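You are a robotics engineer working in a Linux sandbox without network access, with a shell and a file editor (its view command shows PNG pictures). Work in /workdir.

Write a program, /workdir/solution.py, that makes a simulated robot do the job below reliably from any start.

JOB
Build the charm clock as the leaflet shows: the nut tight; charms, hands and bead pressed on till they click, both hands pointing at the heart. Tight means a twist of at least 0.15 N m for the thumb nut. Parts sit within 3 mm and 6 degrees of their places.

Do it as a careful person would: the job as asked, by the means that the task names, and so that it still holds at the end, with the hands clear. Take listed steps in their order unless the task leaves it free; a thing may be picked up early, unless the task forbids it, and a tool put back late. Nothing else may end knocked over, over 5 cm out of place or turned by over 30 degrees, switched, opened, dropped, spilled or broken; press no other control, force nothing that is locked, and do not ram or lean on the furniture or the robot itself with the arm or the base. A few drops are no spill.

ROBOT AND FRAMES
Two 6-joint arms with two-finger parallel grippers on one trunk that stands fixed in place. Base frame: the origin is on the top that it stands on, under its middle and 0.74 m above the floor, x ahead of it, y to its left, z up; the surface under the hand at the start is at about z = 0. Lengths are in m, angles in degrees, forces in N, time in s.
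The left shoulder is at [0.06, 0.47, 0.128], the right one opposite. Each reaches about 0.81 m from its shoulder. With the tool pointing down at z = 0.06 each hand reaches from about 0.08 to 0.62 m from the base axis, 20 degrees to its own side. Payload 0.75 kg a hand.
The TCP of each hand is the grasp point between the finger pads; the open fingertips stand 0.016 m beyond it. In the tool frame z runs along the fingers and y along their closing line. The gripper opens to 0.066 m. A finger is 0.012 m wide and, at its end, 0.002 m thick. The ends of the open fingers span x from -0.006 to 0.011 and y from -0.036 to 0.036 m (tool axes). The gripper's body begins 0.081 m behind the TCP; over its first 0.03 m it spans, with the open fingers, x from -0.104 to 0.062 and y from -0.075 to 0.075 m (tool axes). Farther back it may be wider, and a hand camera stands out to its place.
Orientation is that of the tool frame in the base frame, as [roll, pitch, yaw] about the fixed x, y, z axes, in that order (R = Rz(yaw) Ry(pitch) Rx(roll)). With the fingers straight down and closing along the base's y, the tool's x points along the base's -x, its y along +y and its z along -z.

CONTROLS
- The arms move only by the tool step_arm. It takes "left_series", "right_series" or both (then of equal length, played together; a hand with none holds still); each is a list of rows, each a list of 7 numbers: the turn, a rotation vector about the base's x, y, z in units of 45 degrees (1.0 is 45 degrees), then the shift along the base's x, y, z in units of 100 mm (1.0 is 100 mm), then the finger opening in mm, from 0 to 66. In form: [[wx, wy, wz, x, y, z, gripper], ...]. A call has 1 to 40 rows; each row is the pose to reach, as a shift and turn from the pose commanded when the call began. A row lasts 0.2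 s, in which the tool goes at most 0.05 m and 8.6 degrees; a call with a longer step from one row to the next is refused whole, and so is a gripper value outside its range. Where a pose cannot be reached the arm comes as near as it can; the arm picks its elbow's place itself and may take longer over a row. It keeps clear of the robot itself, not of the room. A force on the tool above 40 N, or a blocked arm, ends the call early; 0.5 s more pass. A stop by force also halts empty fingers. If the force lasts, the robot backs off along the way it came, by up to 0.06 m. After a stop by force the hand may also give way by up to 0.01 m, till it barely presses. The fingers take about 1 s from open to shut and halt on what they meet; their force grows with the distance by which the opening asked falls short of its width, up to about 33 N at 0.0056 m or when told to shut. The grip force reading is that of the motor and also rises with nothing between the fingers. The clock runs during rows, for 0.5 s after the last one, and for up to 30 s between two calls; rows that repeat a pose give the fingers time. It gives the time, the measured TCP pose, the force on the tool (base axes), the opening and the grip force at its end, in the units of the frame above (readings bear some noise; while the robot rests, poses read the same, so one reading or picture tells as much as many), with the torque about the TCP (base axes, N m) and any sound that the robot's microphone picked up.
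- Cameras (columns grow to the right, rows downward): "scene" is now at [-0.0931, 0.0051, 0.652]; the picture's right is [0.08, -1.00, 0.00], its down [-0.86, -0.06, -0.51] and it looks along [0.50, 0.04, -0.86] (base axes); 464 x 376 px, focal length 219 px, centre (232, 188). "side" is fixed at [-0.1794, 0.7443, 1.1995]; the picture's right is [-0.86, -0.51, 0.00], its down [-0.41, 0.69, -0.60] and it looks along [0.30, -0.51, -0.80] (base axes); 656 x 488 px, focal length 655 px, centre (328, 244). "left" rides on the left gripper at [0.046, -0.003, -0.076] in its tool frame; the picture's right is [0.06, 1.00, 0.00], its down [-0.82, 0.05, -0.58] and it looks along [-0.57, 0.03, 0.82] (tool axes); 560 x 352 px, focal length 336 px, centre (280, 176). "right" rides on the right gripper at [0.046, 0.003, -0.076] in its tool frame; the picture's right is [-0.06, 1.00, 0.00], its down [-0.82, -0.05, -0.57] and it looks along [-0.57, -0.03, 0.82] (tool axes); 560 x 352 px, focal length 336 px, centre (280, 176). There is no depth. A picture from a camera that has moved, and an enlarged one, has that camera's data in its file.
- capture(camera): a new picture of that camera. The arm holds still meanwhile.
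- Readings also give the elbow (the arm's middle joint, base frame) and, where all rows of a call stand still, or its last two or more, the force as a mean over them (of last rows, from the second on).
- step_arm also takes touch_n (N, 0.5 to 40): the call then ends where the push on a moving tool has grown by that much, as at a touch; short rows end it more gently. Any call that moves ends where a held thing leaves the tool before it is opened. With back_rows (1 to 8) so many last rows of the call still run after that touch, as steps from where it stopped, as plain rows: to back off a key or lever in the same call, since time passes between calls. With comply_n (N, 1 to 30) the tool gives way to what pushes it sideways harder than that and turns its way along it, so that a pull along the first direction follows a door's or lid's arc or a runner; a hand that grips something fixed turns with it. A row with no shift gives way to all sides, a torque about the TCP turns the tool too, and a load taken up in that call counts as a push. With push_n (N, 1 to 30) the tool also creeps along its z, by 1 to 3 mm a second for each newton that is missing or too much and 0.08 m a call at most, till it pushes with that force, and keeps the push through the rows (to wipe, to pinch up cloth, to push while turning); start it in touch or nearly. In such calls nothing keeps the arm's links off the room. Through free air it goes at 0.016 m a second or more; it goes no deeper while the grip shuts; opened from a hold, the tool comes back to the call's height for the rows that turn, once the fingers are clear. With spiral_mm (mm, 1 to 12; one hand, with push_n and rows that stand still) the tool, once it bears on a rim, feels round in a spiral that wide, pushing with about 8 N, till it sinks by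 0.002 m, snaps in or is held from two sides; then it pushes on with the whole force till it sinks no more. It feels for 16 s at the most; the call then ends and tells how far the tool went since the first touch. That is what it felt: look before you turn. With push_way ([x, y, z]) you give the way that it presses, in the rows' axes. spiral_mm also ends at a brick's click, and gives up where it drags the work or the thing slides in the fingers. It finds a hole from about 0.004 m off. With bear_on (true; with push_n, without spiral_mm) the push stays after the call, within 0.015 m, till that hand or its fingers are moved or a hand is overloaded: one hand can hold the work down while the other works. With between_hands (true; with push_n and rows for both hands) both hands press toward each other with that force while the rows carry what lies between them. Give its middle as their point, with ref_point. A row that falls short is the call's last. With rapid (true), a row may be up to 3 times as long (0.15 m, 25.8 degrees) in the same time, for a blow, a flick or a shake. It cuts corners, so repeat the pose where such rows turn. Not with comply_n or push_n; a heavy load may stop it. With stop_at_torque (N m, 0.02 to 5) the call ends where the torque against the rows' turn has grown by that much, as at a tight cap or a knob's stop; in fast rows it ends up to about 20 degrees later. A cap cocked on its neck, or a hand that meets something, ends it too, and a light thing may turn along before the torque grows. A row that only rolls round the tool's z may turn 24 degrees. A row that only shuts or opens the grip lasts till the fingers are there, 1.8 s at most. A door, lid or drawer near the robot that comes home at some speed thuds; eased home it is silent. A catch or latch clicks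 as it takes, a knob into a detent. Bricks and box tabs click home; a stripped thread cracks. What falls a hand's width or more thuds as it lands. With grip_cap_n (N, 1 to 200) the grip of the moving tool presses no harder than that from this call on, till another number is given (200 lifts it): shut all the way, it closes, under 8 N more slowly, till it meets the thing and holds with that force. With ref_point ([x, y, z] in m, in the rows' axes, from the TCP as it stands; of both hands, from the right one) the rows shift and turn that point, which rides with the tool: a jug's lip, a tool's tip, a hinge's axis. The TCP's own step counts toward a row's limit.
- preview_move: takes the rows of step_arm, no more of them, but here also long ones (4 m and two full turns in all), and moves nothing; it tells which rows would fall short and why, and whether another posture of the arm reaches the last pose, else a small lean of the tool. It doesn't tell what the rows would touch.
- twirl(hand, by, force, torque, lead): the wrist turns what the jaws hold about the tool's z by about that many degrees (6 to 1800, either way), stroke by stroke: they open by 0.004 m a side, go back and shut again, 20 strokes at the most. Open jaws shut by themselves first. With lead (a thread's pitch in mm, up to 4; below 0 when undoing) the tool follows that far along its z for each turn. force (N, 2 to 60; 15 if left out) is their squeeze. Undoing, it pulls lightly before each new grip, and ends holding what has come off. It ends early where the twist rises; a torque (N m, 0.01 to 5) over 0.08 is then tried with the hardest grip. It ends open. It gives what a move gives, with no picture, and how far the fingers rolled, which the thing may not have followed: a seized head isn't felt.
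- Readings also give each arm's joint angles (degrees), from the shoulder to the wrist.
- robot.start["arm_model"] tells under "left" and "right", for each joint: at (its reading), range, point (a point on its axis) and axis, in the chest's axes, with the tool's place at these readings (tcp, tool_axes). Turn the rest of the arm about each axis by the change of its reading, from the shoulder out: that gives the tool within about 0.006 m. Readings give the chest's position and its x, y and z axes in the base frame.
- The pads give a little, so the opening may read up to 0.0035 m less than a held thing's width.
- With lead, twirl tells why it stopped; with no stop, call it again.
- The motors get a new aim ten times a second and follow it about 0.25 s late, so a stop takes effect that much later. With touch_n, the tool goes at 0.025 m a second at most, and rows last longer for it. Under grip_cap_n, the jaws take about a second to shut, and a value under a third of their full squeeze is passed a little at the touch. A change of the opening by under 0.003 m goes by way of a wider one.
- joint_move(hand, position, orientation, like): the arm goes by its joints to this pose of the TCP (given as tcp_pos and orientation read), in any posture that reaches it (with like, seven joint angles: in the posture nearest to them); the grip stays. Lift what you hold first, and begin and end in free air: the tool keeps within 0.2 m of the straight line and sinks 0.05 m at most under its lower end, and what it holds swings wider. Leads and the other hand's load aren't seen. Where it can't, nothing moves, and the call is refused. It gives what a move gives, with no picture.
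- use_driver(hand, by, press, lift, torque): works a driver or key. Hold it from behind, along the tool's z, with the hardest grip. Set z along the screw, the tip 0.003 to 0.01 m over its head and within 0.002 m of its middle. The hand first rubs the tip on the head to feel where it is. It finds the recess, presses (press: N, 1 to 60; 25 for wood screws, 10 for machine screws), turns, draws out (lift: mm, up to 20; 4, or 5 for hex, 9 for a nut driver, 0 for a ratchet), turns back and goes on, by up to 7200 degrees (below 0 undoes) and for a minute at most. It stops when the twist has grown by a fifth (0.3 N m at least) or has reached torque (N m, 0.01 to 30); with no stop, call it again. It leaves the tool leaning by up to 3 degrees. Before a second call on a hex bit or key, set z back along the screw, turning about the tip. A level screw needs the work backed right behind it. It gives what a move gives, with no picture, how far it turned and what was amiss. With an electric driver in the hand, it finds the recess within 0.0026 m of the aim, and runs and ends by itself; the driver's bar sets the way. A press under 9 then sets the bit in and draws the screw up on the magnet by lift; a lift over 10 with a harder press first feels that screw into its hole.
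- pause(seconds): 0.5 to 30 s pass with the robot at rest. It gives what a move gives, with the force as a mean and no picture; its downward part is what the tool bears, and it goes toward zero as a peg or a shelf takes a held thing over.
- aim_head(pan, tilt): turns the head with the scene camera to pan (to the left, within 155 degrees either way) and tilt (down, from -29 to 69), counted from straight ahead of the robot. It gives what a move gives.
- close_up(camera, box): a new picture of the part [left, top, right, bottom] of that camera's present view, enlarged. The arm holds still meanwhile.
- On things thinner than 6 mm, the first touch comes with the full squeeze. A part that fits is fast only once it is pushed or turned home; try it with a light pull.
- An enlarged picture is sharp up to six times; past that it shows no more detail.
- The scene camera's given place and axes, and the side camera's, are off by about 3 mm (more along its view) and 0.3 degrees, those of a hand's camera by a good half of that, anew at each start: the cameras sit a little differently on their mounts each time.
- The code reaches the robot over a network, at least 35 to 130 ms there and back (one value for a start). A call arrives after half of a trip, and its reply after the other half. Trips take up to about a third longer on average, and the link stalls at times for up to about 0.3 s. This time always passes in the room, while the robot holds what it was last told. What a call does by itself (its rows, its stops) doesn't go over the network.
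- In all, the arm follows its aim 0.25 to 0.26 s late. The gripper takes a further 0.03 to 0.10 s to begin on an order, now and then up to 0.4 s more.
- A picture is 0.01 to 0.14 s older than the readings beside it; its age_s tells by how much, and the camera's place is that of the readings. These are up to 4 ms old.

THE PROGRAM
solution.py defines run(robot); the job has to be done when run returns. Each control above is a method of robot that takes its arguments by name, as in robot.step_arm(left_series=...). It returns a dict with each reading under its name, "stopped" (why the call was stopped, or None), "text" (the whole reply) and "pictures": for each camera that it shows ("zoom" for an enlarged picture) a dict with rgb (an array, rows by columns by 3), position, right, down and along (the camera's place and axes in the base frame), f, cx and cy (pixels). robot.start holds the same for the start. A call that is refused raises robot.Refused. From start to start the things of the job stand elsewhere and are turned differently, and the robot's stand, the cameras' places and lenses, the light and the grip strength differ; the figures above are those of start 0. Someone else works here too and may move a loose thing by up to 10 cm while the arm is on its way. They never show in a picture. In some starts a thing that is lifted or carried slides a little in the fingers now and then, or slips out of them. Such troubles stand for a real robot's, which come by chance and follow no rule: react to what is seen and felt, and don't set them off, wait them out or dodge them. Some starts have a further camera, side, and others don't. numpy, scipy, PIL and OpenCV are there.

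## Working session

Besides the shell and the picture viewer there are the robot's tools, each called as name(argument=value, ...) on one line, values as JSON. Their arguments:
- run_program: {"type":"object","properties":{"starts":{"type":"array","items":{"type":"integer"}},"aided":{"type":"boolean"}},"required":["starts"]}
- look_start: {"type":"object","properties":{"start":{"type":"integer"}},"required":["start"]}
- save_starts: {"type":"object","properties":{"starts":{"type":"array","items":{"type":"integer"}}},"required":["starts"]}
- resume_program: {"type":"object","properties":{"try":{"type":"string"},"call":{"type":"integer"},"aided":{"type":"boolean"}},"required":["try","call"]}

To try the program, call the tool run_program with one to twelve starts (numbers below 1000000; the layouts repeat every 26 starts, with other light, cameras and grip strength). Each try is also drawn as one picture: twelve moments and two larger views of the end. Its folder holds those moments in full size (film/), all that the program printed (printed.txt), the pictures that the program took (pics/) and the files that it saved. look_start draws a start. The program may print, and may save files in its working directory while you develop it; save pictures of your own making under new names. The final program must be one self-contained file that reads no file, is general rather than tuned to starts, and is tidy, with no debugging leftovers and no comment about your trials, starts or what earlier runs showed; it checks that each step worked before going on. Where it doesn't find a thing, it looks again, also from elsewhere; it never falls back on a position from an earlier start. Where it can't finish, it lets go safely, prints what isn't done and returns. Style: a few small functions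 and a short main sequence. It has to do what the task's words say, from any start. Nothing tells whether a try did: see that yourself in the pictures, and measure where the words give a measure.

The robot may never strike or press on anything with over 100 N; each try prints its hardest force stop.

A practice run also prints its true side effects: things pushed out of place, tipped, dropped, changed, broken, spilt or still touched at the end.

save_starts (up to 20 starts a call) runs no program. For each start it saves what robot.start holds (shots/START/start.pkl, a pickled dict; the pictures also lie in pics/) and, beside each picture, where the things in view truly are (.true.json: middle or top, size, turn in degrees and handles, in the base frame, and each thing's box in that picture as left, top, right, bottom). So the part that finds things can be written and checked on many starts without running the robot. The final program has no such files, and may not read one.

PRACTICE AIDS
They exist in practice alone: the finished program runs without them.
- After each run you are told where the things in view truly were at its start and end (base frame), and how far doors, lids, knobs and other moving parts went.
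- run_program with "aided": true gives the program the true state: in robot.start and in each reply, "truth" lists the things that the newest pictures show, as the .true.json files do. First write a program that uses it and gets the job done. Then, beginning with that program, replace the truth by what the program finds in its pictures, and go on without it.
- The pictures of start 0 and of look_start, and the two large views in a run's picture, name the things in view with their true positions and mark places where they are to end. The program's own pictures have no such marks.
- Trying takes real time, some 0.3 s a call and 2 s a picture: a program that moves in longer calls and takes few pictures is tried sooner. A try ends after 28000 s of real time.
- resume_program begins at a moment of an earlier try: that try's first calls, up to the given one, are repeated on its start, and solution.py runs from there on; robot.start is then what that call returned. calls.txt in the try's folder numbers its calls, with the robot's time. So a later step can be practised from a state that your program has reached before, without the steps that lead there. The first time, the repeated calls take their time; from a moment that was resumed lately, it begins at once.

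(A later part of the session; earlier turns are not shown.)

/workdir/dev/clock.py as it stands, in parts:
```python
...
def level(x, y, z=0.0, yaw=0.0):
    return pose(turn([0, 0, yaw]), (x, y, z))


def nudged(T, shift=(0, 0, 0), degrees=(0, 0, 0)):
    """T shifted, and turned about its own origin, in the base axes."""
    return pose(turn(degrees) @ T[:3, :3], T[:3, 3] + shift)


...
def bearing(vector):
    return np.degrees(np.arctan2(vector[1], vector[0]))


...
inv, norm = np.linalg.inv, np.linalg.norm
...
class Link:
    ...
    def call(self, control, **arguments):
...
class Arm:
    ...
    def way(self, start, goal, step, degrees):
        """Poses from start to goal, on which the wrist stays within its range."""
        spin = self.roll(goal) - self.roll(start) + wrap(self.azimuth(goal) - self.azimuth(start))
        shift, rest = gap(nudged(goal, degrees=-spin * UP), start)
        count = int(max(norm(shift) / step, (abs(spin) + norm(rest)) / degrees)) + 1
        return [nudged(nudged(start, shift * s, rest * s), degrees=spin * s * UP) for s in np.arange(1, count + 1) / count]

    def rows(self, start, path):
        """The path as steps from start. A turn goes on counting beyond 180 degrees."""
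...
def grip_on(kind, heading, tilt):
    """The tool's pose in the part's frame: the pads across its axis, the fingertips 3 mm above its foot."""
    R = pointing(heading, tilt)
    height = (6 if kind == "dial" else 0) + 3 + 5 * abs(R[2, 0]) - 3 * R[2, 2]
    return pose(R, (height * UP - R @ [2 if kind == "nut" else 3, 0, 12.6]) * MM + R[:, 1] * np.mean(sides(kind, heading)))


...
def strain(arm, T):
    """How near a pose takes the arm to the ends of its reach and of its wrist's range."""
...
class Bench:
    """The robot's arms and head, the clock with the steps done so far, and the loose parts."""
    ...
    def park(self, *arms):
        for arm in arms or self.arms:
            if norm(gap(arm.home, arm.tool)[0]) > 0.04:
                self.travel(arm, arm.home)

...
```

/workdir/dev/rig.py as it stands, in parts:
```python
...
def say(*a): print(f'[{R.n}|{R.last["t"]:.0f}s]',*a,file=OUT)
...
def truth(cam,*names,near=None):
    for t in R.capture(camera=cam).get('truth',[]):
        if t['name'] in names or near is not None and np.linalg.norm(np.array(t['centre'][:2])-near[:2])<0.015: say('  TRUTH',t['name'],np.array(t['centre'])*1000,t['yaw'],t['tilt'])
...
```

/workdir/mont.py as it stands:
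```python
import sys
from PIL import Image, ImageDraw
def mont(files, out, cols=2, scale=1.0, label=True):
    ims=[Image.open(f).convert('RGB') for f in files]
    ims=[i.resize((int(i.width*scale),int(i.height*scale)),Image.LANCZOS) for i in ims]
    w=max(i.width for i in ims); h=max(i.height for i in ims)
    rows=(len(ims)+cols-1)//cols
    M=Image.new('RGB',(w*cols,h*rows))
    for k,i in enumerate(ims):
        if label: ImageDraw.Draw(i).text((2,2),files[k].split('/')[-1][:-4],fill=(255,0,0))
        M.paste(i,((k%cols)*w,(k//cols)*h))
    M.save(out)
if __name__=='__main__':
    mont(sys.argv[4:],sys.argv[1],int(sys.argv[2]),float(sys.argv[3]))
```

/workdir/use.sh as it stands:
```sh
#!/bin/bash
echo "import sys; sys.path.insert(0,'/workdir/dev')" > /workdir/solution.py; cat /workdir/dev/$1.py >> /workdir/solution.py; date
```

View /tmp/m.png

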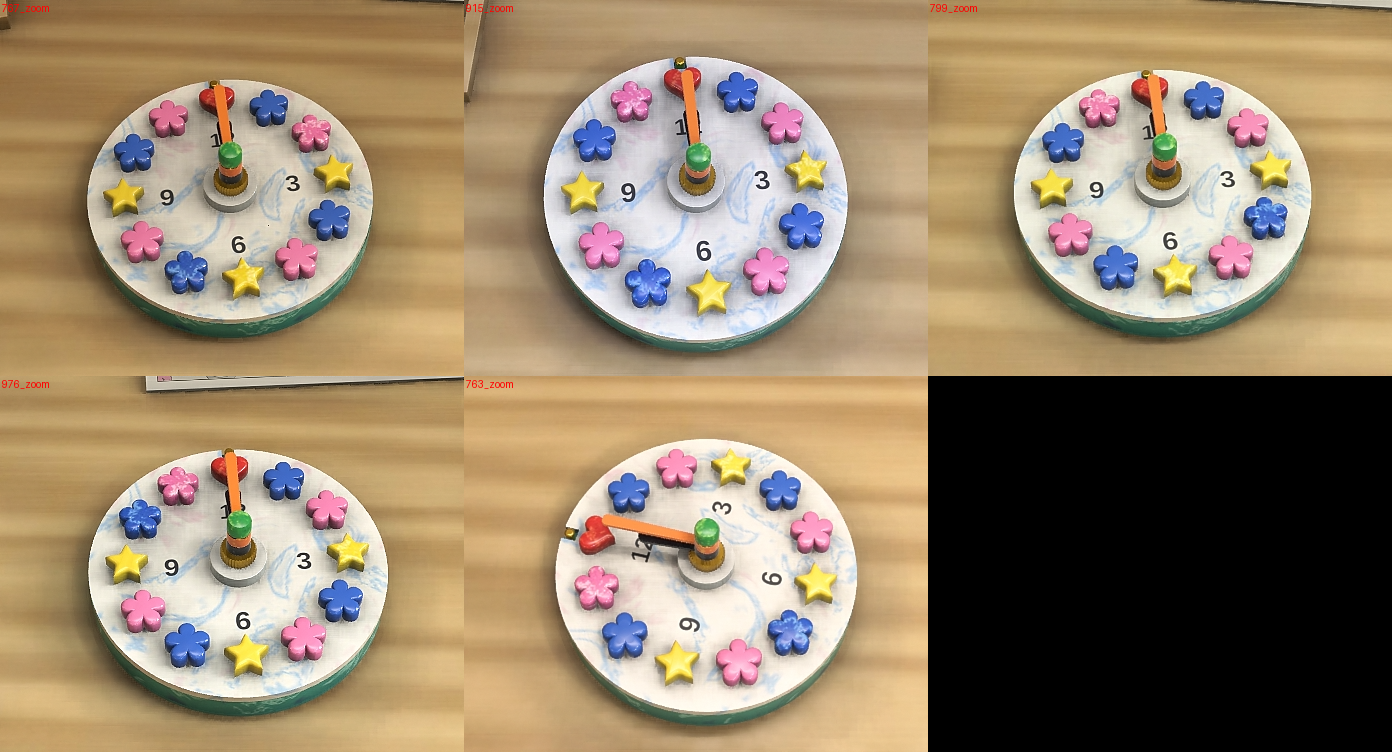

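```bash
cd /workdir; D=runs/028_start130/ov; python3 mont.py /tmp/m.png 3 0.7 $D/0529.jpg $D/0532.jpg $D/0535.jpg $D/0595.jpg $D/0597.jpg $D/0601.jpg $D/0611.jpg $D/0619.jpg $D/0682.jpg; sed -n '/^\[529/,/^\[535/p;/^\[595/,/^\[611/p' runs/028_start130/out.txt | cut -c1-200
```

```text
[529|547s]  sight minute hand [146.0 241.8  -0.0] y83.8 t1.6 d [0.1 0.4 0.8] share 0.95
[530|548s]    l cmd[0.0 0.0 0.0]0° got[0.5 0.1 0.0] z16.9 F[ 0.6 -0.2  7.2] Tz-0.01 w15.1 
[531|552s]    l cmd[ 172.8 -223.8  109.5]78° got[ 171.0 -221.1  102.1] z119.0 F[-4.0  4.1 -0.2] Tz0.01 w14.7 
[532|552s]  held minute hand [ 3.8  0.0 17.1] d [0.0 0.0 0.1] [-0.3  0.1 -6.0] share 0.74 
[532|552s]  clock [321.6  13.6   1.6] y5.5 t0.0 d [-0.3 -0.9  0.2] lean [ 2.6 -0.7  0.0] share 0.98
[533|554s]    l cmd[  1.4  -2.3 -17.2]6° got[  2.2  -3.7 -12.5] z106.0 F[-0.4 -0.9  1.4] Tz0.01 w14.7 
[534|555s]    l cmd[-0.8  1.4 -6.0]0° got[-1.1  1.8 -9.5] z96.5 F[ 1.1 -0.7  0.6] Tz0.03 w14.7 
[535|555s] !! see_held the minute hand has turned between the fingers
[595|614s]  held minute hand [ 4.5 -0.0 17.0] d [ 0.4 -0.0 -0.5] [-0.7  0.0 -5.0] share 0.81 
[595|614s]  clock [322.5  13.6   3.2] y5.5 t0.0 d [-1.6 -2.7  3.2] lean [2.8 0.0 0.0] share 0.97
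[596|617s]    l cmd[  2.6   1.8 -15.2]8° got[  2.4   2.3 -21.0] z97.3 F[ 0.3 -1.4 -0.9] Tz0.04 w14.2 
[597|617s]  held minute hand [ 5.6 -0.0 15.6] d [ 1.1  0.0 -1.4] [-1.4 11.2 -2.3] share 0.92 SLID
[597|617s]  follow [322.1  14.1   3.3] y5.6 t0.0 d [-0.5  0.4  0.1] share 0.96
[598|619s]    l cmd[1.7 0.8 0.0]11° got[4.9 3.3 6.7] z103.7 F[-4.3  4.5 -1.2] Tz0.01 w14.2 
[599|620s]    l cmd[-3.2 -2.5 -4.8]0° got[-2.4 -3.5 -1.1] z102.6 F[ 0.3 -0.1  1.0] Tz-0.01 w14.2 
[600|620s]    l cmd[-0.8  1.0 -3.7]0° got[-0.8  1.0 -6.5] z96.1 F[ 1.8 -1.1  5.1] Tz-0.04 w14.2 
[601|620s]  held minute hand [ 5.8  0.1 15.3] d [ 0.2  0.1 -0.4] [-0.0  0.0 -0.1] share 0.92 
[601|620s]  follow [322.8  12.9   5.2] y5.4 t0.0 d [ 0.7 -1.2  1.9] share 0.97
[601|620s]  lower from [  0.7  -0.7 -16.5] [ 0.4  0.6 -0.7]
[602|622s]    l cmd[ 0.4 -0.4 -3.5]0° got[ 0.6 -0.0  0.0] z96.0 F[ 0.7 -0.1  4.4] Tz-0.02 w14.2 
[603|622s]    l cmd[ 0.1 -0.4 -3.5]0° got[ 1.2  0.5 -3.7] z92.3 F[ 0.2 -0.3  2.1] Tz-0.07 w14.2 
[604|623s]    l cmd[-0.7 -0.7 -3.5]0° got[-0.1 -0.4 -2.5] z89.8 F[-0.8  2.3  3.2] Tz-0.04 w14.2 
[605|624s]    l cmd[-0.6 -0.5 -3.5]0° got[-0.5  0.2 -3.4] z86.4 F[1.0 2.0 6.6] Tz-0.05 w14.2 
[606|625s]    l cmd[ 0.0  0.0 -3.5]0° got[-0.2 -0.3 -1.8] z84.6 F[-0.8  3.0  4.3] Tz-0.06 w14.1 
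[607|626s]    l cmd[-0.2 -0.4 -3.5]0° got[ 0.1  0.2 -2.6] z82.0 F[-0.9  3.3  9.0] Tz-0.01 w14.0 
[608|626s]    l cmd[ 0.0  0.0 -3.5]0° got[ 0.0 -0.1 -0.4] z81.6 F[ 0.2  4.6 14.3] Tz0.00 w14.0 
[608|626s]  lowered to [-0.4 -0.8 -2.1] [ 0.5  0.3 -1.0] F14
[609|627s]    l cmd[ 0.0  0.0 11.0]0° got[-0.1  0.3  0.1] z81.7 F[-2.3  3.0  0.2] Tz0.03 w14.0 
[610|629s]    l cmd[-0.3 -1.1 47.8]1° got[-1.9 -2.6 47.4] z129.1 F[-4.2  5.0 -0.6] Tz0.04 w14.0 
[611|629s]  held minute hand [ 6.3  0.2 14.4] d [ 0.5  0.1 -0.9] [2.0 0.5 5.0] share 0.99 
```

View /tmp/m.png

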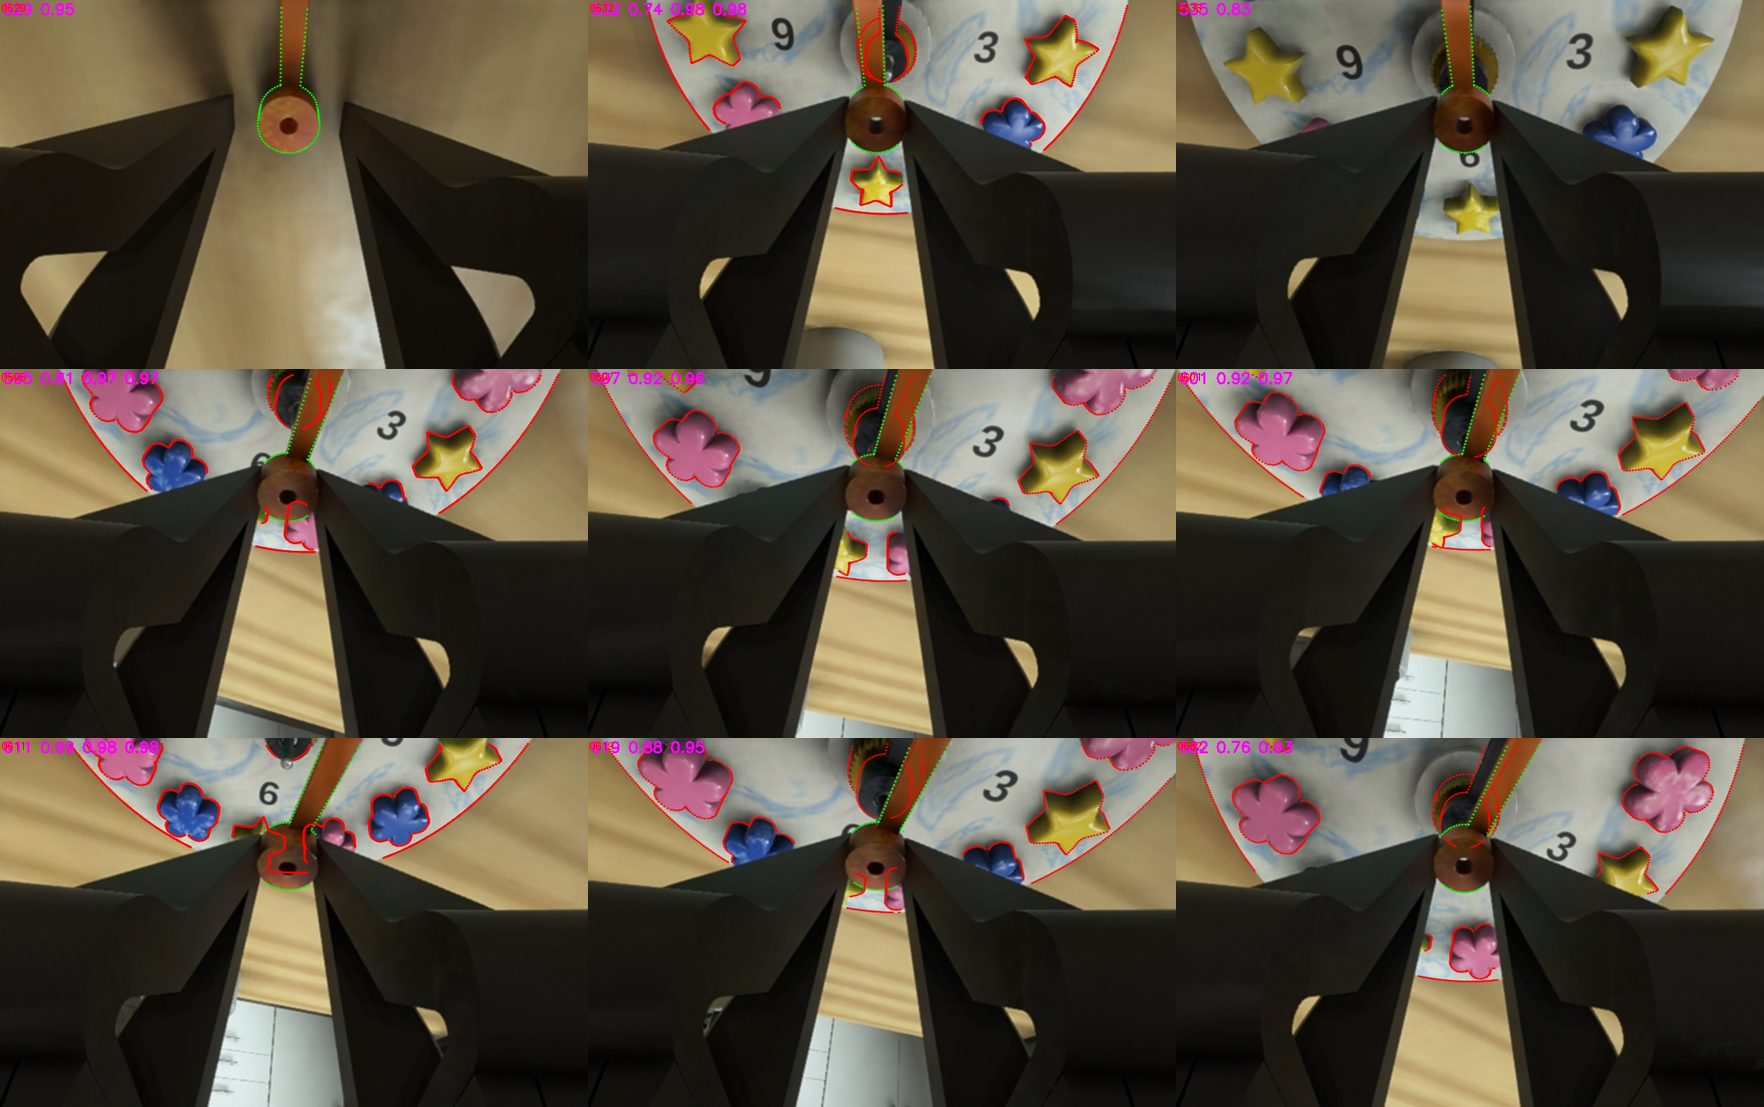

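```bash
cd /workdir; for s in 133 140; do echo == $s; sed -n '/STEP bead/,$p' runs/028_start$s/out.txt | grep -v ' cmd' | grep -v preview | cut -c1-150 | head -42; done
```

```text
== 133
[653|602s] STEP bead real 1208s
[657|609s] PICK bead right cost 3.9 at [ 332.1 -169.8    0.0] y-2.3 t0.0 heading -47 tilt -10 spin 15
[659|612s]  sight bead [ 342.7 -177.9   -3.1] y-2.3 t0.2 d [10.6 -8.1 -3.1] share 0.89
[662|614s]  sight bead [ 341.1 -177.0   -1.7] y-2.3 t0.2 d [-1.6  0.8  1.4] share 0.98
[665|616s]  sight bead [ 340.7 -177.6   -1.4] y-2.3 t0.6 d [-0.5 -0.6  0.3] share 0.98
[670|619s]  sight bead [ 340.8 -177.9   -1.7] y-2.3 t0.9 d [ 0.1 -0.3 -0.3] share 0.99
[672|620s]  sight bead [ 340.9 -177.9   -1.5] y-2.3 t1.2 d [0.1 0.0 0.2] share 0.97
[675|625s]  held bead [ 2.8 -0.3 20.0] d [-0.9 -0.3  0.7] [ 0.1  0.0 -0.0] share 1.00 
[675|625s]  clock [207.1 -23.5   1.0] y8.5 t0.0 d [ 8.1 -7.6 -9.2] lean [ 0.4 -2.3  0.0] share 0.92
[678|628s]  held bead [ 2.8 -0.2 19.9] d [ 0.1  0.0 -0.2] [ 0.1 -0.0 -0.0] share 1.00 
[678|628s]  follow [206.9 -24.7   0.5] y8.6 t0.0 d [-0.2 -1.2 -0.5] share 0.95
[678|628s]  lower from [  0.0  -1.3 -12.4] [ 0.6 -0.2 -0.2]
[684|634s]  lowered to [-1.1 -1.5 -3.1] [-0.7  0.3 -0.4] F12
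[687|636s]  held bead [ 2.8 -0.2 20.0] d [-0.1 -0.0  0.1] [ 0.1  0.1 -0.0] share 1.00 
[687|636s]  clock [206.5 -24.9   0.9] y8.6 t0.0 d [-0.4 -0.2  0.4] lean [ 0.4 -2.4  0.0] share 0.90
[691|639s]  held bead [ 2.9 -0.2 19.7] d [ 0.2  0.0 -0.3] [ 0.1 -0.0 -0.0] share 0.96 
[691|639s]  follow [207.1 -24.6   0.6] y8.6 t0.0 d [ 0.6  0.3 -0.3] share 0.95
[691|639s]  lower from [  1.1   0.4 -13.8] [-0.6 -0.0  0.4]
[700|647s]  lowered to [-1.5 -2.2 -2.8] [-2.7  0.6 -0.1] F18
[703|649s]  held bead [ 2.8 -0.3 19.8] d [-0.1 -0.0  0.1] [ 0.1  0.0 -0.0] share 1.00 
[703|649s]  clock [206.6 -25.0   0.9] y8.5 t0.0 d [-0.4 -0.5  0.4] lean [ 0.4 -2.4  0.0] share 0.90
[707|652s]  held bead [ 2.9 -0.2 19.6] d [ 0.1  0.0 -0.1] [ 0.1 -0.0 -0.0] share 0.96 
[707|652s]  follow [207.2 -24.7  -0.2] y8.6 t0.0 d [ 0.5  0.3 -1.1] share 0.96
[707|652s]  lower from [  0.4  -0.1 -14.2] [-0.8 -0.1 -0.2]
[715|659s]  lowered to [-1.7 -3.8 -2.6] [-2.6  1.0 -0.4] F21
[716|660s] !! press_fit the bead did not click
[716|660s] TAKE_STOCK clicks 14 done 16
[720|665s] find_clock [192.1 -16.2   0.0] y5.8 t0.0 leaflet [465.0 -60.0   0.0] y-2.0 t0.0
[727|665s] survey {}
[727|665s] SET_DOWN bead [ 300.0 -200.0    0.0] y90.0 t0.0
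[728|676s]  lower from [ -0.4   0.5 -25.5] [-0.1 -0.0 -0.1]
[737|683s]  lowered to [-0.1  0.1  3.6] [-0.1  0.1 -0.2] F13
[741|688s] STEP bead real 1351s
[743|688s] PICK bead right cost 3.9 at [ 300.1 -200.0    0.0] y90.0 t0.0 heading -60 tilt -10 spin 105
[745|692s]  sight bead [ 301.4 -203.4   -1.9] y90.0 t0.8 d [ 1.3 -3.4 -1.9] share 1.00
[748|694s]  sight bead [ 301.3 -203.7   -1.1] y90.0 t1.1 d [-0.1 -0.3  0.8] share 0.95
[752|696s]  sight bead [ 301.1 -203.1   -0.6] y90.0 t1.5 d [-0.2  0.6  0.5] share 1.00
[757|700s]  sight bead [ 301.3 -203.8   -0.8] y90.0 t1.6 d [ 0.2 -0.6 -0.2] share 1.00
[760|704s]  held bead [ 2.8 -0.2 20.3] d [-0.3 -0.2 -0.3] [-0.0  0.1  0.0] share 1.00 
[760|704s]  clock [206.6 -24.2   1.1] y8.5 t0.0 d [14.5 -7.9  1.1] lean [ 0.5 -2.5  0.0] share 0.31
[763|710s]  held bead [ 2.7 -0.2 20.5] d [-0.1  0.0  0.2] [-0.0  0.0  0.0] share 1.00 
[763|710s]  follow [206.2 -25.4   0.4] y8.5 t0.0 d [-0.4 -1.3 -0.7] share 0.89
== 140
[611|662s] STEP bead real 1199s
[614|667s] PICK bead right cost 3.9 at [ 475.1 -277.5    0.0] y-6.0 t0.0 heading -81 tilt -10 spin 315
[616|671s]  sight bead [ 466.7 -274.3   -0.1] y-6.0 t0.4 d [-8.4  3.2 -0.1] share 0.98
[618|672s]  sight bead [ 466.4 -274.8   -0.6] y-6.0 t1.1 d [-0.3 -0.5 -0.4] share 0.93
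[621|674s]  sight bead [ 466.0 -275.1   -0.6] y-6.0 t1.5 d [-0.4 -0.3 -0.1] share 1.00
[624|680s]  held bead [ 4.1 -0.3 19.4] d [-0.5 -0.3 -0.6] [ 0.1  0.0 -0.0] share 1.00 
[624|680s]  clock [230.9  -1.4   0.4] y77.5 t0.0 d [ 0.6 -4.1  0.6] lean [ 2.3 -0.6  0.0] share 0.95
[626|682s]  held bead [ 4.2 -0.3 19.3] d [ 0.1  0.0 -0.2] [ 0.0 -0.0 -0.0] share 0.98 
[626|682s]  follow [230.8  -1.4   0.1] y77.7 t0.0 d [-0.1  0.0 -0.3] share 0.93
[626|682s]  lower from [  0.3  -0.7 -12.6] [ 0.3 -0.2  0.1]
[632|688s]  lowered to [-0.9 -1.3 -3.8] [-0.9  0.2  0.4] F12
[635|691s]  held bead [ 4.1 -0.3 19.5] d [-0.1 -0.0  0.2] [ 0.0  0.0 -0.0] share 1.00 
[635|691s]  clock [230.8  -1.6   0.7] y77.6 t0.0 d [ 0.0 -0.2  0.6] lean [ 2.3 -0.6  0.0] share 0.94
[638|694s]  held bead [ 4.2 -0.3 19.3] d [ 0.1  0.0 -0.2] [ 0.1 -0.0 -0.0] share 1.00 
[638|694s]  follow [230.7  -1.3   0.4] y77.7 t0.0 d [-0.1  0.3 -0.3] share 0.92
[638|694s]  lower from [ -0.3   0.3 -15.1] [ 0.2 -0.1  0.0]
[648|703s]  lowered to [ 3.2 -4.0 -0.2] [-2.3  0.8 -0.3] F16
[651|705s]  held bead [ 1.8 -0.4 22.3] d [-2.4 -0.2  3.0] [-0.3 -0.2  0.0] share 1.00 SLID
[651|705s]  clock [230.5  -1.5   0.5] y77.6 t0.0 d [-0.2 -0.2  0.1] lean [ 2.4 -0.6  0.0] share 0.94
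[654|708s]  held bead [ 1.9 -0.3 21.7] d [ 0.1  0.2 -0.6] [ 0.0 -0.1 -0.0] share 0.96 
[654|708s]  follow [230.6  -1.3   0.2] y77.6 t0.0 d [ 0.1  0.3 -0.3] share 0.92
[654|708s]  lower from [  1.2   0.3 -14.8] [0.1 0.2 0.4]
[663|716s]  lowered to [ 3.5 -3.8  5.8] [-1.6  0.6 -0.4] F16
[664|718s] !! press_fit the bead did not click
[664|718s] TAKE_STOCK clicks 14 done 16
[667|723s] find_clock [229.0  -2.0   0.0] y76.1 t0.0 leaflet [ 575.0 -160.0    0.0] y0.0 t0.0
[674|723s] survey {}
[674|723s] SET_DOWN bead [ 450.0 -275.0    0.0] y90.0 t0.0
[675|731s]  lower from [  0.3   1.9 -23.3] [-0.0  0.1 -0.2]
[683|738s]  lowered to [ 0.3 -0.3  3.7] [-0.1  0.2 -0.3] F6
[687|744s] STEP bead real 1328s
[689|744s] PICK bead right cost 3.9 at [ 449.8 -274.6    0.0] y90.0 t0.0 heading -240 tilt -10 spin 60
[691|749s]  sight bead [ 444.8 -274.0   -4.9] y90.0 t0.5 d [-5.0  0.7 -4.9] share 0.95
[693|751s]  sight bead [ 444.6 -273.9   -4.5] y90.0 t0.4 d [-0.2  0.1  0.4] share 0.97
[696|753s]  sight bead [ 444.5 -274.1   -3.3] y90.0 t0.6 d [-0.1 -0.2  1.2] share 1.00
[699|759s]  held bead [ 4.8 -0.2 19.2] d [-0.2 -0.2  0.4] [ 0.0  0.1 -0.0] share 1.00 
[699|759s]  clock [229.1  -2.5  -2.1] y77.7 t0.0 d [ 0.1 -0.5 -2.1] lean [ 2.5 -0.1  0.0] share 0.95
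[703|763s]  held bead [ 4.8 -0.2 19.0] d [ 0.1 -0.0 -0.1] [ 0.1  0.0 -0.0] share 0.98 
[703|763s]  follow [228.6  -3.1  -2.2] y77.9 t0.0 d [-0.5 -0.6 -0.0] share 0.89
[703|763s]  lower from [ -0.6  -0.8 -12.6] [-0.4  0.1  0.3]
[708|767s]  lowered to [ 0.1 -0.2  1.6] [-0.3  0.1  0.5] F10
[711|771s] DONE bead
```

```bash
cd /workdir; sed -n '/STEP heart/,/^\[369/p' runs/028_start131/out.txt | cut -c1-170 | head -40; sed -n '/STEP heart/,$p' runs/028_start131/out.txt | grep -v ' cmd' | grep -v preview | cut -c1-170 | sed -n 8,30p
```

```text
[184|210s] STEP heart at 12 real 410s
[217|226s] survey {'heart': [[38, -341]], 'star': [[279, -187], [370, -190], [22, -98]], 'blue flower': [[255, -139], [219, -236], [107, -52], [279, -261]], 'pink flower'
[218|226s]   preview right [  36.7 -351.6   13.6] -165 rt: row 3, 4, 5 (row 3: the arm would meet the robot's body; short by 0.052 m and 26.
[220|226s]   preview right [  38.2 -346.7   13.6] -208 rt: row 2, 3, 4 (row 2: the arm would meet the robot's body; short by 0.051 m and 20.
[222|226s]   preview right [  38.6 -347.9   13.6] -255 rt: row 2, 3, 4 (row 2: the arm would meet the robot's body; short by 0.054 m and 14.
[224|226s]   preview right [  43.2 -350.0   13.6] 58 rt: row 2, 3, 4 (row 2: the arm would meet the robot's body; short by 0.052 m and 8.0
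[226|226s]   preview right [  42.0 -350.1   13.6] 15 rt: row 2, 3, 4 (row 2: the arm would meet the robot's body; short by 0.057 m and 2.0
[228|226s]   preview right [  40.3 -355.0   13.6] -122 rt: row 3, 4, 5 (row 3: the arm would meet the robot's body; short by 0.052 m and 32.
[230|226s]   preview right [  42.1 -351.8   14.8] 58 rt: row 2, 3, 4 (row 2: the arm would meet the robot's body; short by 0.052 m and 8.0
[232|226s]   preview right [  39.1 -350.1   14.8] -255 rt: row 2, 3, 4 (row 2: the arm would meet the robot's body; short by 0.053 m and 15.
[234|226s]   preview right [  38.7 -351.0   14.8] -165 rt: row 3, 4, 5 (row 3: the arm would meet the robot's body; short by 0.051 m and 26.
[236|226s]   preview right [  40.0 -347.8   14.8] -208 rt: row 3, 4, 5 (row 3: the arm would meet the robot's body; short by 0.05 m and 20.0
[238|226s]   preview right [  40.0 -350.6   14.8] 15 rt: row 2, 3, 4 (row 2: the arm would meet the robot's body; short by 0.058 m and 2.0
[240|226s]   preview right [  41.4 -353.1   14.8] -122 rt: row 4, 5, 6 (row 4: the arm would meet the robot's body; short by 0.048 m and 31.
[242|226s]   preview right [  39.1 -357.1   13.7] -122 rt: row 4, 5, 6 (row 4: the arm would meet the robot's body; short by 0.052 m and 33.
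[244|226s]   preview right [  34.4 -352.2   13.7] -165 rt: row 3, 4, 5 (row 3: the arm would meet the robot's body; short by 0.053 m and 28.
[246|226s]   preview right [  37.9 -345.5   13.7] -255 rt: row 2, 3, 4 (row 2: the arm would meet the robot's body; short by 0.052 m and 15.
[248|226s]   preview right [  44.4 -347.8   13.7] 58 rt: row 2, 3, 4 (row 2: the arm would meet the robot's body; short by 0.05 m and 7.0 
[250|226s]   preview right [  44.3 -349.5   13.7] 15 rt: row 2, 3, 4 (row 2: the arm would meet the robot's body; short by 0.056 m and 2.0
[252|226s]   preview right [  36.1 -345.5   13.7] -208 rt: row 3, 4, 5 (row 3: the arm would meet the robot's body; short by 0.052 m and 21.
[254|226s]   preview right [  41.1 -353.7   15.4] 58 rt: row 2, 3, 4 (row 2: the arm would meet the robot's body; short by 0.061 m and 10.
[256|226s]   preview right [  39.7 -352.3   15.4] -255 rt: row 2, 3, 4 (row 2: the arm would meet the robot's body; short by 0.053 m and 15.
[258|226s]   preview right [  41.9 -348.9   15.4] -208 rt: row 3, 4, 5 (row 3: the arm would meet the robot's body; short by 0.05 m and 20.0
[260|226s]   preview right [  40.7 -350.5   15.4] -165 rt: row 3, 4, 5 (row 3: the arm would meet the robot's body; short by 0.05 m and 27.0
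[262|226s]   preview right [  38.0 -351.2   15.4] 15 rt: row 2, 3, 4 (row 2: the arm would meet the robot's body; short by 0.088 m and 5.0
[264|226s]   preview right [  42.5 -351.2   15.4] -122 rt: row 4, 5, 6 (row 4: the arm would meet the robot's body; short by 0.048 m and 31.
[266|226s]   preview right [  40.2 -355.2   15.5] 58 rt: row 2, 3, 4 (row 2: the arm would meet the robot's body; short by 0.078 m and 13.
[268|226s]   preview right [  43.3 -349.7   15.5] -208 rt: row 3, 4, 5 (row 3: the arm would meet the robot's body; short by 0.05 m and 21.0
[270|226s]   preview right [  42.3 -350.0   15.5] -165 rt: row 3, 4, 5 (row 3: the arm would meet the robot's body; short by 0.05 m and 27.0
[272|226s]   preview right [  45.6 -345.9   13.1] 58 rt: row 2, 3, 4 (row 2: the arm would meet the robot's body; short by 0.048 m and 8.0
[274|226s]   preview right [  46.4 -348.9   13.1] 15 rt: row 2, 3, 4 (row 2: the arm would meet the robot's body; short by 0.058 m and 5.0
[276|226s]   preview right [  43.3 -349.7   15.5] -122 rt: row 4, 5, 6 (row 4: the arm would meet the robot's body; short by 0.05 m and 32.0
[278|226s]   preview right [  38.0 -359.1   13.1] -122 rt: row 4, 5, 6 (row 4: the arm would meet the robot's body; short by 0.094 m and 63.
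[280|226s]   preview right [  37.3 -343.2   13.1] -255 rt: row 2, 3, 4 (row 2: the arm would meet the robot's body; short by 0.052 m and 15.
[282|226s]   preview right [  32.4 -352.7   13.1] -165 rt: row 3, 4, 5 (row 3: the arm would meet the robot's body; short by 0.055 m and 29.
[284|226s]   preview right [  36.5 -351.6   15.5] 15 rt: row 2, 3, 4 (row 2: the arm would meet the robot's body; short by 0.106 m and 9.0
[286|226s]   preview right [  34.2 -344.4   13.1] -208 rt: row 3, 4, 5 (row 3: the arm would meet the robot's body; short by 0.054 m and 21.
[287|226s]   preview right [290.2 -23.6  43.1] 62 rt: row 4 (row 4: joint 5 at its end (1 is at the shoulder); short by 0.006 m and 0.0
[288|226s]   preview right [  36.7 -351.6   13.6] -165 rt: row 3, 4, 5 (row 3: the arm would meet the robot's body; short by 0.052 m and 26.
[290|226s]   preview right [  38.2 -346.7   13.6] -208 rt: row 2, 3, 4 (row 2: the arm would meet the robot's body; short by 0.051 m and 20.
[556|267s] !! press_fit the heart is out of reach
[556|267s] TAKE_STOCK clicks 0 done 2
[559|291s] find_clock [275.2  41.8   0.0] y-75.5 t0.0 leaflet [470.0 -40.0   0.0] y0.0 t0.0
[559|291s] STEP heart at 12 real 651s
[591|306s] survey {'heart': [[37, -341]], 'star': [[279, -187], [370, -190], [22, -98]], 'blue flower': [[255, -139], [107, -52], [278, -261], [219, -236]], 'pink flower'
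[743|306s] !! press_fit the heart is out of reach
[743|306s] TAKE_STOCK clicks 0 done 2
[746|330s] find_clock [275.1  41.8   0.0] y-75.5 t0.0 leaflet [470.0 -40.0   0.0] y0.0 t0.0
[746|330s] STEP heart at 12 real 773s
[778|347s] survey {'heart': [[39, -338]], 'star': [[279, -187], [370, -190], [22, -98]], 'blue flower': [[219, -236], [107, -52], [255, -139], [278, -261]], 'pink flower'
[846|347s] PICK heart right cost 9.4 at [  38.7 -338.3    0.0] y-110.8 t0.0 heading 69 tilt 24 spin 0
[848|360s]  clock [281.1  29.5   3.4] y-72.5 t0.0 d [  6.0 -12.3   3.4] lean [-4.5 -2.2  0.0] share 1.00
[850|365s] !! sight the heart is not where it was
[850|365s] !! pick_up the heart is not where it was
[850|365s] !! press_fit the heart is not where it was
[850|365s] TAKE_STOCK clicks 0 done 2
[854|371s] find_clock [275.1  41.8   0.0] y-75.5 t0.0 leaflet [470.0 -40.0   0.0] y0.0 t0.0
[854|371s] STEP heart at 12 real 873s
[886|387s] survey {'heart': [[37, -340]], 'star': [[279, -187], [370, -190], [22, -98]], 'blue flower': [[255, -139], [107, -51], [278, -261], [221, -237]], 'pink flower'
[1032|387s] !! press_fit the heart is out of reach
[1032|387s] TAKE_STOCK clicks 0 done 2
[1035|410s] find_clock [275.2  41.8   0.0] y-75.5 t0.0 leaflet [470.0 -40.0   0.0] y0.0 t0.0
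[1035|410s] STEP heart at 12 real 993s
```

```bash
cd /workdir; cat dev/layout.py | head -50; cat dev/base.py; ls shots | tr '\n' ' '; ls dev
```

```text
import json,glob,numpy as np
def truth(s):
    T=[]
    for f in glob.glob(f'/workdir/shots/{s}/pics/*.true.json')+glob.glob(f'/workdir/shots/{s}/*.true.json'):
        d=json.load(open(f)); d=d if isinstance(d,list) else d.get('things',d)
        for t in d:
            if not any(t['name']==u['name'] and np.allclose(t['centre'],u['centre']) for u in T): T.append(t)
    return T
if __name__=='__main__':
  for s in range(26):
    T=truth(s); c=[t for t in T if t['name']=='clock case'][0]; p=np.array(c['centre'][:2])
    lf=[t for t in T if 'leaflet' in t['name']]
    print(s,p,c['yaw'],'L %.3f R %.3f'%(np.linalg.norm(p-[.06,.47]),np.linalg.norm(p-[.06,-.47])),len(T),[(t['name'],t['centre'][:2]) for t in T if t['name'] in('clock dial','thumb nut')])
import numpy as np, pickle, os, sys, time
from scipy.spatial.transform import Rotation as Rot
np.set_printoptions(precision=4, suppress=True, linewidth=160)
SH={'left':np.array([0.06,0.47,0.128]),'right':np.array([0.06,-0.47,0.128])}
def proj(c, p):
    d = np.array(p) - c['position']
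    z = d @ c['along']
    return np.stack([c['cx'] + c['f']*(d@c['right'])/z, c['cy'] + c['f']*(d@c['down'])/z],-1)
def down(yaw, tilt=0):
    return Rot.from_euler('z', yaw, degrees=True)*Rot.from_euler('y', -tilt, degrees=True)*Rot.from_euler('xyz',[180,0,180],degrees=True)
class Log:
    def __init__(s, robot):
        s.robot=robot; s.last=robot.start; s.log=[]; s.start=robot.start; s.Refused=robot.Refused; s.n=0
    def __getattr__(s, name):
        def f(**kw):
            s.n+=1
            r=getattr(s.robot,name)(**kw)
            if 'left_tcp_pos' in r: s.last=r
            e={k:v for k,v in r.items() if k!='pictures'}
            e['pictures']={k:{a:b for a,b in v.items() if a!='rgb'} for k,v in r.get('pictures',{}).items()}
            s.log.append((s.n,name,kw,e,{k:v for k,v in s.last.items() if k not in('pictures','text','truth')}))
            return r
        return f
    def save(s): pickle.dump(s.log,open('log.pkl','wb'))
class Arm:
    def __init__(s, robot, h):
        s.robot, s.h = robot, h; s.g=robot.last[h+'_width']*1000; s.g=min(66,s.g)
    @property
    def p(s): return np.array(s.robot.last[s.h+'_tcp_pos'])
    @property
    def R(s): return Rot.from_euler('xyz', s.robot.last[s.h+'_orientation'], degrees=True)
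    def rel(s, d, w=(0,0,0), g=None, step=0.04, hold=1, say=True, **kw):
        g = s.g if g is None else g
        d=np.array(d,float); w=np.array(w,float)
        n = int(max(1, np.ceil(np.linalg.norm(d)/step), np.ceil(np.degrees(np.linalg.norm(w))/8)))
        rows = [list(np.degrees(w)/45*i/n)+list(d*10*i/n)+[g] for i in range(1,n+1)]
        r = s.robot.step_arm(**{s.h+'_series': rows+[rows[-1]]*hold}, **kw)
        s.g=g
        if say: s.say(r)
        return r
    def say(s,r):
        h=s.h
        print(s.robot.n, h, 't',r['t'], r[h+'_tcp_pos'], r[h+'_orientation'], 'F',r[h+'_wrist_force'],'T',r[h+'_wrist_torque'],'w',r[h+'_width'],r[h+'_grasp_force'], r['stopped'], {k:v for k,v in r.items() if not k.startswith(('left','right','chest','head')) and k not in('t','text','pictures','stopped','truth')})
    def go(s, p, R, g=None, it=1, **kw):
        for i in range(it):
            r=s.rel(np.array(p)-s.p, (R*s.R.inv()).as_rotvec(), g, **kw)
        return r
    def cam(s): return s.robot.capture(camera=s.h)['pictures'][s.h]
def zoom(robot, cam, c, p, z):
    u=proj(c,p); H,W=c['rgb'].shape[:2]; w,h=W/z,H/z
    x=int(np.clip(u[0]-w/2,0,W-w)); y=int(np.clip(u[1]-h/2,0,H-h))
    return robot.close_up(camera=cam, box=[x,y,int(x+w),int(y+h)])['pictures']['zoom']
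def viewpose(target, yaw, tilt, dist, v=110):
    R=down(yaw,tilt)
    ray=np.array([-0.57,0,0.82])+ (v-176)/336*np.array([-0.82,0,-0.57]); ray/=np.linalg.norm(ray)
    return np.array(target)-R.apply(np.array([0.046,0,-0.076])+dist*ray), R
J6=[0,1,3,4,5,6]
class Kin:
    def __init__(s, start, h):
        m=start['arm_model'][h]; o=np.array(start['chest position'])
        s.q0=np.radians(np.array(m['at'])[J6]); s.pt=np.array(m['point'])[J6]+o
        s.ax=np.array(m['axis'])[J6]; s.ax/=np.linalg.norm(s.ax,axis=1)[:,None]
        s.p0=np.array(m['tcp'])+o; s.R0=Rot.from_matrix(np.array(m['tool_axes']).T).as_matrix()
        s.lim=np.radians(np.array(m['range'])[J6])
    def fk(s,q):
        R=np.eye(3); t=np.zeros(3); A=[];P=[]
        for i in range(6):
            A.append(R@s.ax[i]); P.append(R@s.pt[i]+t)
            Q=Rot.from_rotvec(s.ax[i]*(q[i]-s.q0[i])).as_matrix()
            t=t+R@(s.pt[i]-Q@s.pt[i]); R=R@Q
        p=R@s.p0+t; A=np.array(A);P=np.array(P)
        return p,R@s.R0,np.vstack([np.cross(A,p-P).T,A.T])
    def ik(s,p,R,q):
        q=np.array(q,float)
        for i in range(30):
            p1,R1,J=s.fk(q); e=np.r_[p-p1,Rot.from_matrix(R@R1.T).as_rotvec()]
            if np.abs(e).max()<1e-6: break
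            q+=np.clip(np.linalg.solve(J.T@J+1e-6*np.eye(6),J.T@e),-.3,.3)
        return q
def tofile():
    sys.stdout=open('out.txt','w',buffering=1)
def truth(robot,name,near=None,cam='side'):
    T=robot.capture(camera=cam)['truth']
    T=[t for t in T if t['name']==name]
    if near is not None: T.sort(key=lambda t:np.linalg.norm(np.array(t['centre'][:2])-near[:2]))
    print('   truth',T[0] if T else None)
    return T[0] if T else None
def wrap(a,m=360): return (a+m/2)%m-m/2
def extra(r): return '\n'.join('      '+l for l in r['text'].split('\n') if not l.startswith(('left_','right_','chest','head','t:','left joints','right joints')))
def say(s,r):
    h=s.h
    print(s.robot.n, h, 't',r['t'], r[h+'_tcp_pos'], r[h+'_orientation'], 'F',r[h+'_wrist_force'],'T',r[h+'_wrist_torque'],'w',r[h+'_width'],r[h+'_grasp_force'])
    if extra(r): print(extra(r))
Arm.say=say
def truth(robot,name,near=None,cam='side'):
    T=robot.capture(camera=cam)['truth']
    T=[t for t in T if t['name']==name]
    if near is not None: T.sort(key=lambda t:np.linalg.norm(np.array(t['centre'][:2])-near[:2]))
    print('   truth',*([T[0][k] for k in ('name','centre','yaw','tilt')] if T else [None]))
    return T[0] if T else None
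def pick(A,p,yaw,tilt,g,lift=0.1):
    p=np.array(p[:2]); R=down(yaw,tilt); tip=R.apply([0,0,0.012])
    A.go(np.r_[p,0.06]-tip,R,g=g)
    A.go(np.r_[p,0.03]-tip,R)
    A.go(np.r_[p,0.02]-tip,R)
    A.rel([0,0,-0.03],step=0.003,touch_n=4)
    A.cam()
    A.rel([0,0,0],g=0); A.cam()
    A.rel([0,0,lift],step=0.02)
0 1 10 11 12 13 14 15 16 17 18 19 2 20 21 22 23 24 25 3 4 5 6 7 8 9 __pycache__
an.py
base.py
build.py
calib.py
clock.py
e1.py
e10.py
e11.py
e2.py
e3.py
e4.py
e5.py
e6.py
e7.py
e8.py
e9.py
ed.py
full.py
layout.py
rig.py
sum.py
t1.py
t2.py
t3.py
t4.py
top.py
```

```bash
cd /workdir; python3 mont.py /tmp/m.png 2 1.0 runs/028_start131/ov/0850.jpg runs/028_start131/film/$(ls runs/028_start131/film | sed -n 8p); sed -n '/^\[846/,/^\[851/p' runs/028_start131/out.txt | cut -c1-250
```

```text
[846|347s] PICK heart right cost 9.4 at [  38.7 -338.3    0.0] y-110.8 t0.0 heading 69 tilt 24 spin 0
[847|360s]    r cmd[ -73.2  465.3 -123.6]68° got[ -74.4  462.4 -128.8] z154.8 F[-1.3 -3.9 -0.6] Tz0.00 w65.8 
[848|360s]  clock [281.1  29.5   3.4] y-72.5 t0.0 d [  6.0 -12.3   3.4] lean [-4.5 -2.2  0.0] share 1.00
[849|365s]    r cmd[-216.0 -329.5 -100.4]36° got[-217.0 -326.9  -88.3] z66.2 F[-0.2  0.1  1.7] Tz0.00 w39.8 
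[850|365s] !! sight the heart is not where it was
[850|365s] !! pick_up the heart is not where it was
[850|365s] !! press_fit the heart is not where it was
[850|365s] TAKE_STOCK clicks 0 done 2
[851|369s]    r cmd[ 290.4 -136.5  215.1]73° got[ 289.7 -137.8  210.0] z274.9 F[-2.2  0.4 -2.1] Tz0.02 w39.8 
```

View /tmp/m.png

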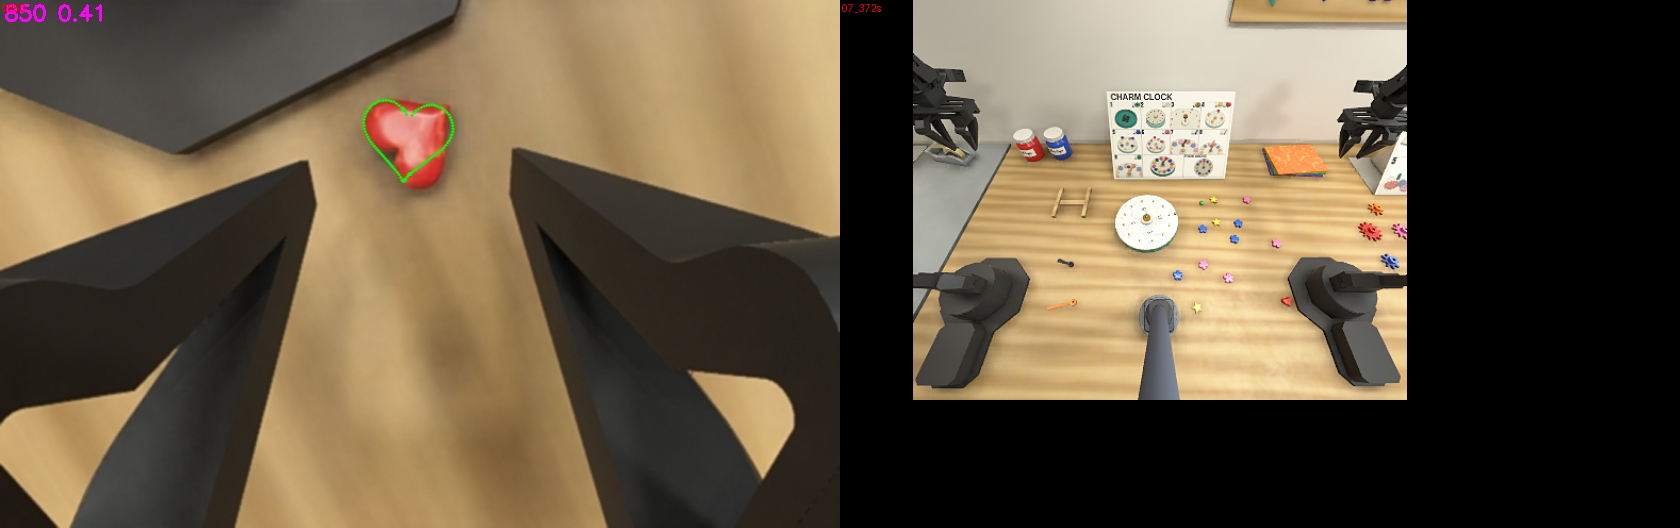

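```bash
cd /workdir; cat > dev/t5.py <<'EOF'
from rig import *
@guarded
def run(robot):
    b=C.Bench(robot); b.park(); arm=b.arms[0]
    import rig
    for name,(x,y) in (('heart',(0.038,-0.345)),('star',(0.025,-0.099))):
      for opening in (0.040,):
        arm.opening=opening
        az=C.bearing(np.array([x,y])-arm.shoulder[:2])
        say(name,'azimuth',az)
        for tilt in (-40,-30,-20,-10,0,10,20,30,40):
            line=''
            for rel in range(-150,151,30):
                T=C.level(x,y)@C.grip_on('bead',az+rel,tilt)
                goals=(C.nudged(T,0.055*C.UP),T)
                path=[P for here,goal in zip((arm.tool,*goals),goals) for P in arm.way(here,goal,0.3,80)]
                t=b.link.call('preview_move',**arm.rows(arm.tool,path))['text']
                line+='   ok  ' if 'short' not in t else '  body ' if 'body' in t else '  j'+t.split('joint ')[1][0]+'   ' if 'joint ' in t else '   ?   '
                if tilt==0 and rel in(0,90): say(t)
            say(f'{tilt:4d}',line,' strain',[round(min(C.strain(arm,C.level(x,y)@C.grip_on('bead',az+rel,tilt)),99)) for rel in range(-150,151,30)])
EOF
./use.sh t5; python3 - <<'EOF'
import sys; sys.path.insert(0,'/workdir/dev')
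from layout import *
for s in range(26):
    out=[]
    for t in truth(s):
        p=np.array(t['centre'][:2])
        d=min(np.linalg.norm(p-[.06,.47]),np.linalg.norm(p-[.06,-.47])); e=np.linalg.norm(p)
        if any(k in t['name'] for k in ('charm','hand','nut','bead','dial')) and (d<0.17 or e<0.14 or d>0.55): out.append(f"{t['name'][:6]}{t['centre'][:2]} d{d:.3f} e{e:.3f}")
    print(s,*out)
EOF
```

```text
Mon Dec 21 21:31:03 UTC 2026
0
1 flower[0.111, -0.054] d0.419 e0.123 star c[0.025, -0.099] d0.373 e0.102 heart [0.038, -0.345] d0.127 e0.347
2 flower[0.062, -0.339] d0.131 e0.345 flower[0.196, -0.414] d0.147 e0.458
3 heart [0.172, -0.396] d0.134 e0.432
4
5 heart [0.174, -0.427] d0.122 e0.461
6 thumb [0.489, 0.101] d0.566 e0.499 heart [0.188, -0.484] d0.129 e0.519
7 thumb [0.458, 0.007] d0.611 e0.458
8 heart [0.19, -0.425] d0.138 e0.466
9 thumb [0.512, 0.085] d0.594 e0.519 heart [0.199, -0.442] d0.142 e0.485
10 flower[0.147, -0.327] d0.167 e0.359 flower[0.52, -0.083] d0.601 e0.527
11 thumb [0.517, -0.105] d0.585 e0.528 heart [0.209, -0.456] d0.150 e0.502
12 flower[0.112, 0.007] d0.466 e0.112 flower[0.176, -0.361] d0.159 e0.402
13 flower[0.18, -0.406] d0.136 e0.444
14 thumb [0.403, 0.014] d0.571 e0.403 star c[0.053, -0.126] d0.344 e0.137
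15 flower[0.484, -0.078] d0.577 e0.490
16 heart [0.037, -0.32] d0.152 e0.322
17 flower[0.208, -0.439] d0.151 e0.486
18 flower[0.116, -0.078] d0.396 e0.140 flower[0.574, -0.227] d0.569 e0.617
19 flower[0.117, 0.005] d0.468 e0.117 flower[0.086, -0.344] d0.129 e0.355
20
21
22 flower[0.144, -0.362] d0.137 e0.390
23 thumb [0.553, 0.163] d0.581 e0.577 flower[0.171, -0.345] d0.167 e0.385
24 thumb [0.467, 0.003] d0.619 e0.467 star c[0.071, -0.064] d0.406 e0.096 heart [0.211, -0.41] d0.162 e0.461
25
```

run_program(starts=[1], aided=true)

```text
start 1: the program ran to its end; ended at 29 s after 200 calls; force stops 0; side effects: none; picture: runs/029_start1/film.png
truly, at the start (base frame, m): clock case middle [0.281, 0.035, 0.037], turned -165.0 degrees; clock dial middle [0.271, 0.45, 0.016], turned 83.0 degrees; flower charm middle [0.111, -0.054, 0.006], turned -2.0 degrees; star charm middle [0.025, -0.099, 0.006], turned 94.0 degrees; flower charm middle [0.102, -0.197, 0.006], turned 143.0 degrees; heart charm middle [0.038, -0.345, 0.006], turned -75.0 degrees; flower charm middle [0.14, -0.131, 0.006], turned -173.0 degrees; flower charm middle [0.223, -0.24, 0.006], turned -90.0 degrees; star charm middle [0.376, -0.193, 0.006], turned -11.0 degrees; flower charm middle [0.208, -0.368, 0.006], turned -98.0 degrees; flower charm middle [0.26, -0.142, 0.006], turned 0.0 degrees; star charm middle [0.284, -0.189, 0.006], turned 6.0 degrees; flower charm middle [0.281, -0.262, 0.006], turned -6.0 degrees; flower charm middle [0.374, -0.313, 0.006], turned -98.0 degrees; hour hand middle [0.15, 0.278, 0.005], turned -19.0 degrees; minute hand middle [0.033, 0.26, 0.004], turned 12.0 degrees
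truly, at the end (base frame, m): clock case middle [0.281, 0.035, 0.037], turned -165.0 degrees; clock dial middle [0.271, 0.45, 0.016], turned 83.0 degrees; flower charm middle [0.111, -0.054, 0.006], turned -2.0 degrees; star charm middle [0.025, -0.099, 0.006], turned 94.0 degrees; flower charm middle [0.102, -0.197, 0.006], turned 143.0 degrees; heart charm middle [0.038, -0.345, 0.006], turned -75.0 degrees; flower charm middle [0.14, -0.131, 0.006], turned -173.0 degrees; flower charm middle [0.223, -0.24, 0.006], turned -90.0 degrees; star charm middle [0.376, -0.193, 0.006], turned -11.0 degrees; flower charm middle [0.208, -0.368, 0.006], turned -98.0 degrees; flower charm middle [0.26, -0.142, 0.006], turned 0.0 degrees; star charm middle [0.284, -0.189, 0.006], turned 6.0 degrees; flower charm middle [0.281, -0.262, 0.006], turned -6.0 degrees; flower charm middle [0.374, -0.313, 0.006], turned -98.0 degrees; hour hand middle [0.15, 0.278, 0.005], turned -19.0 degrees; minute hand middle [0.033, 0.26, 0.004], turned 12.0 degrees
```

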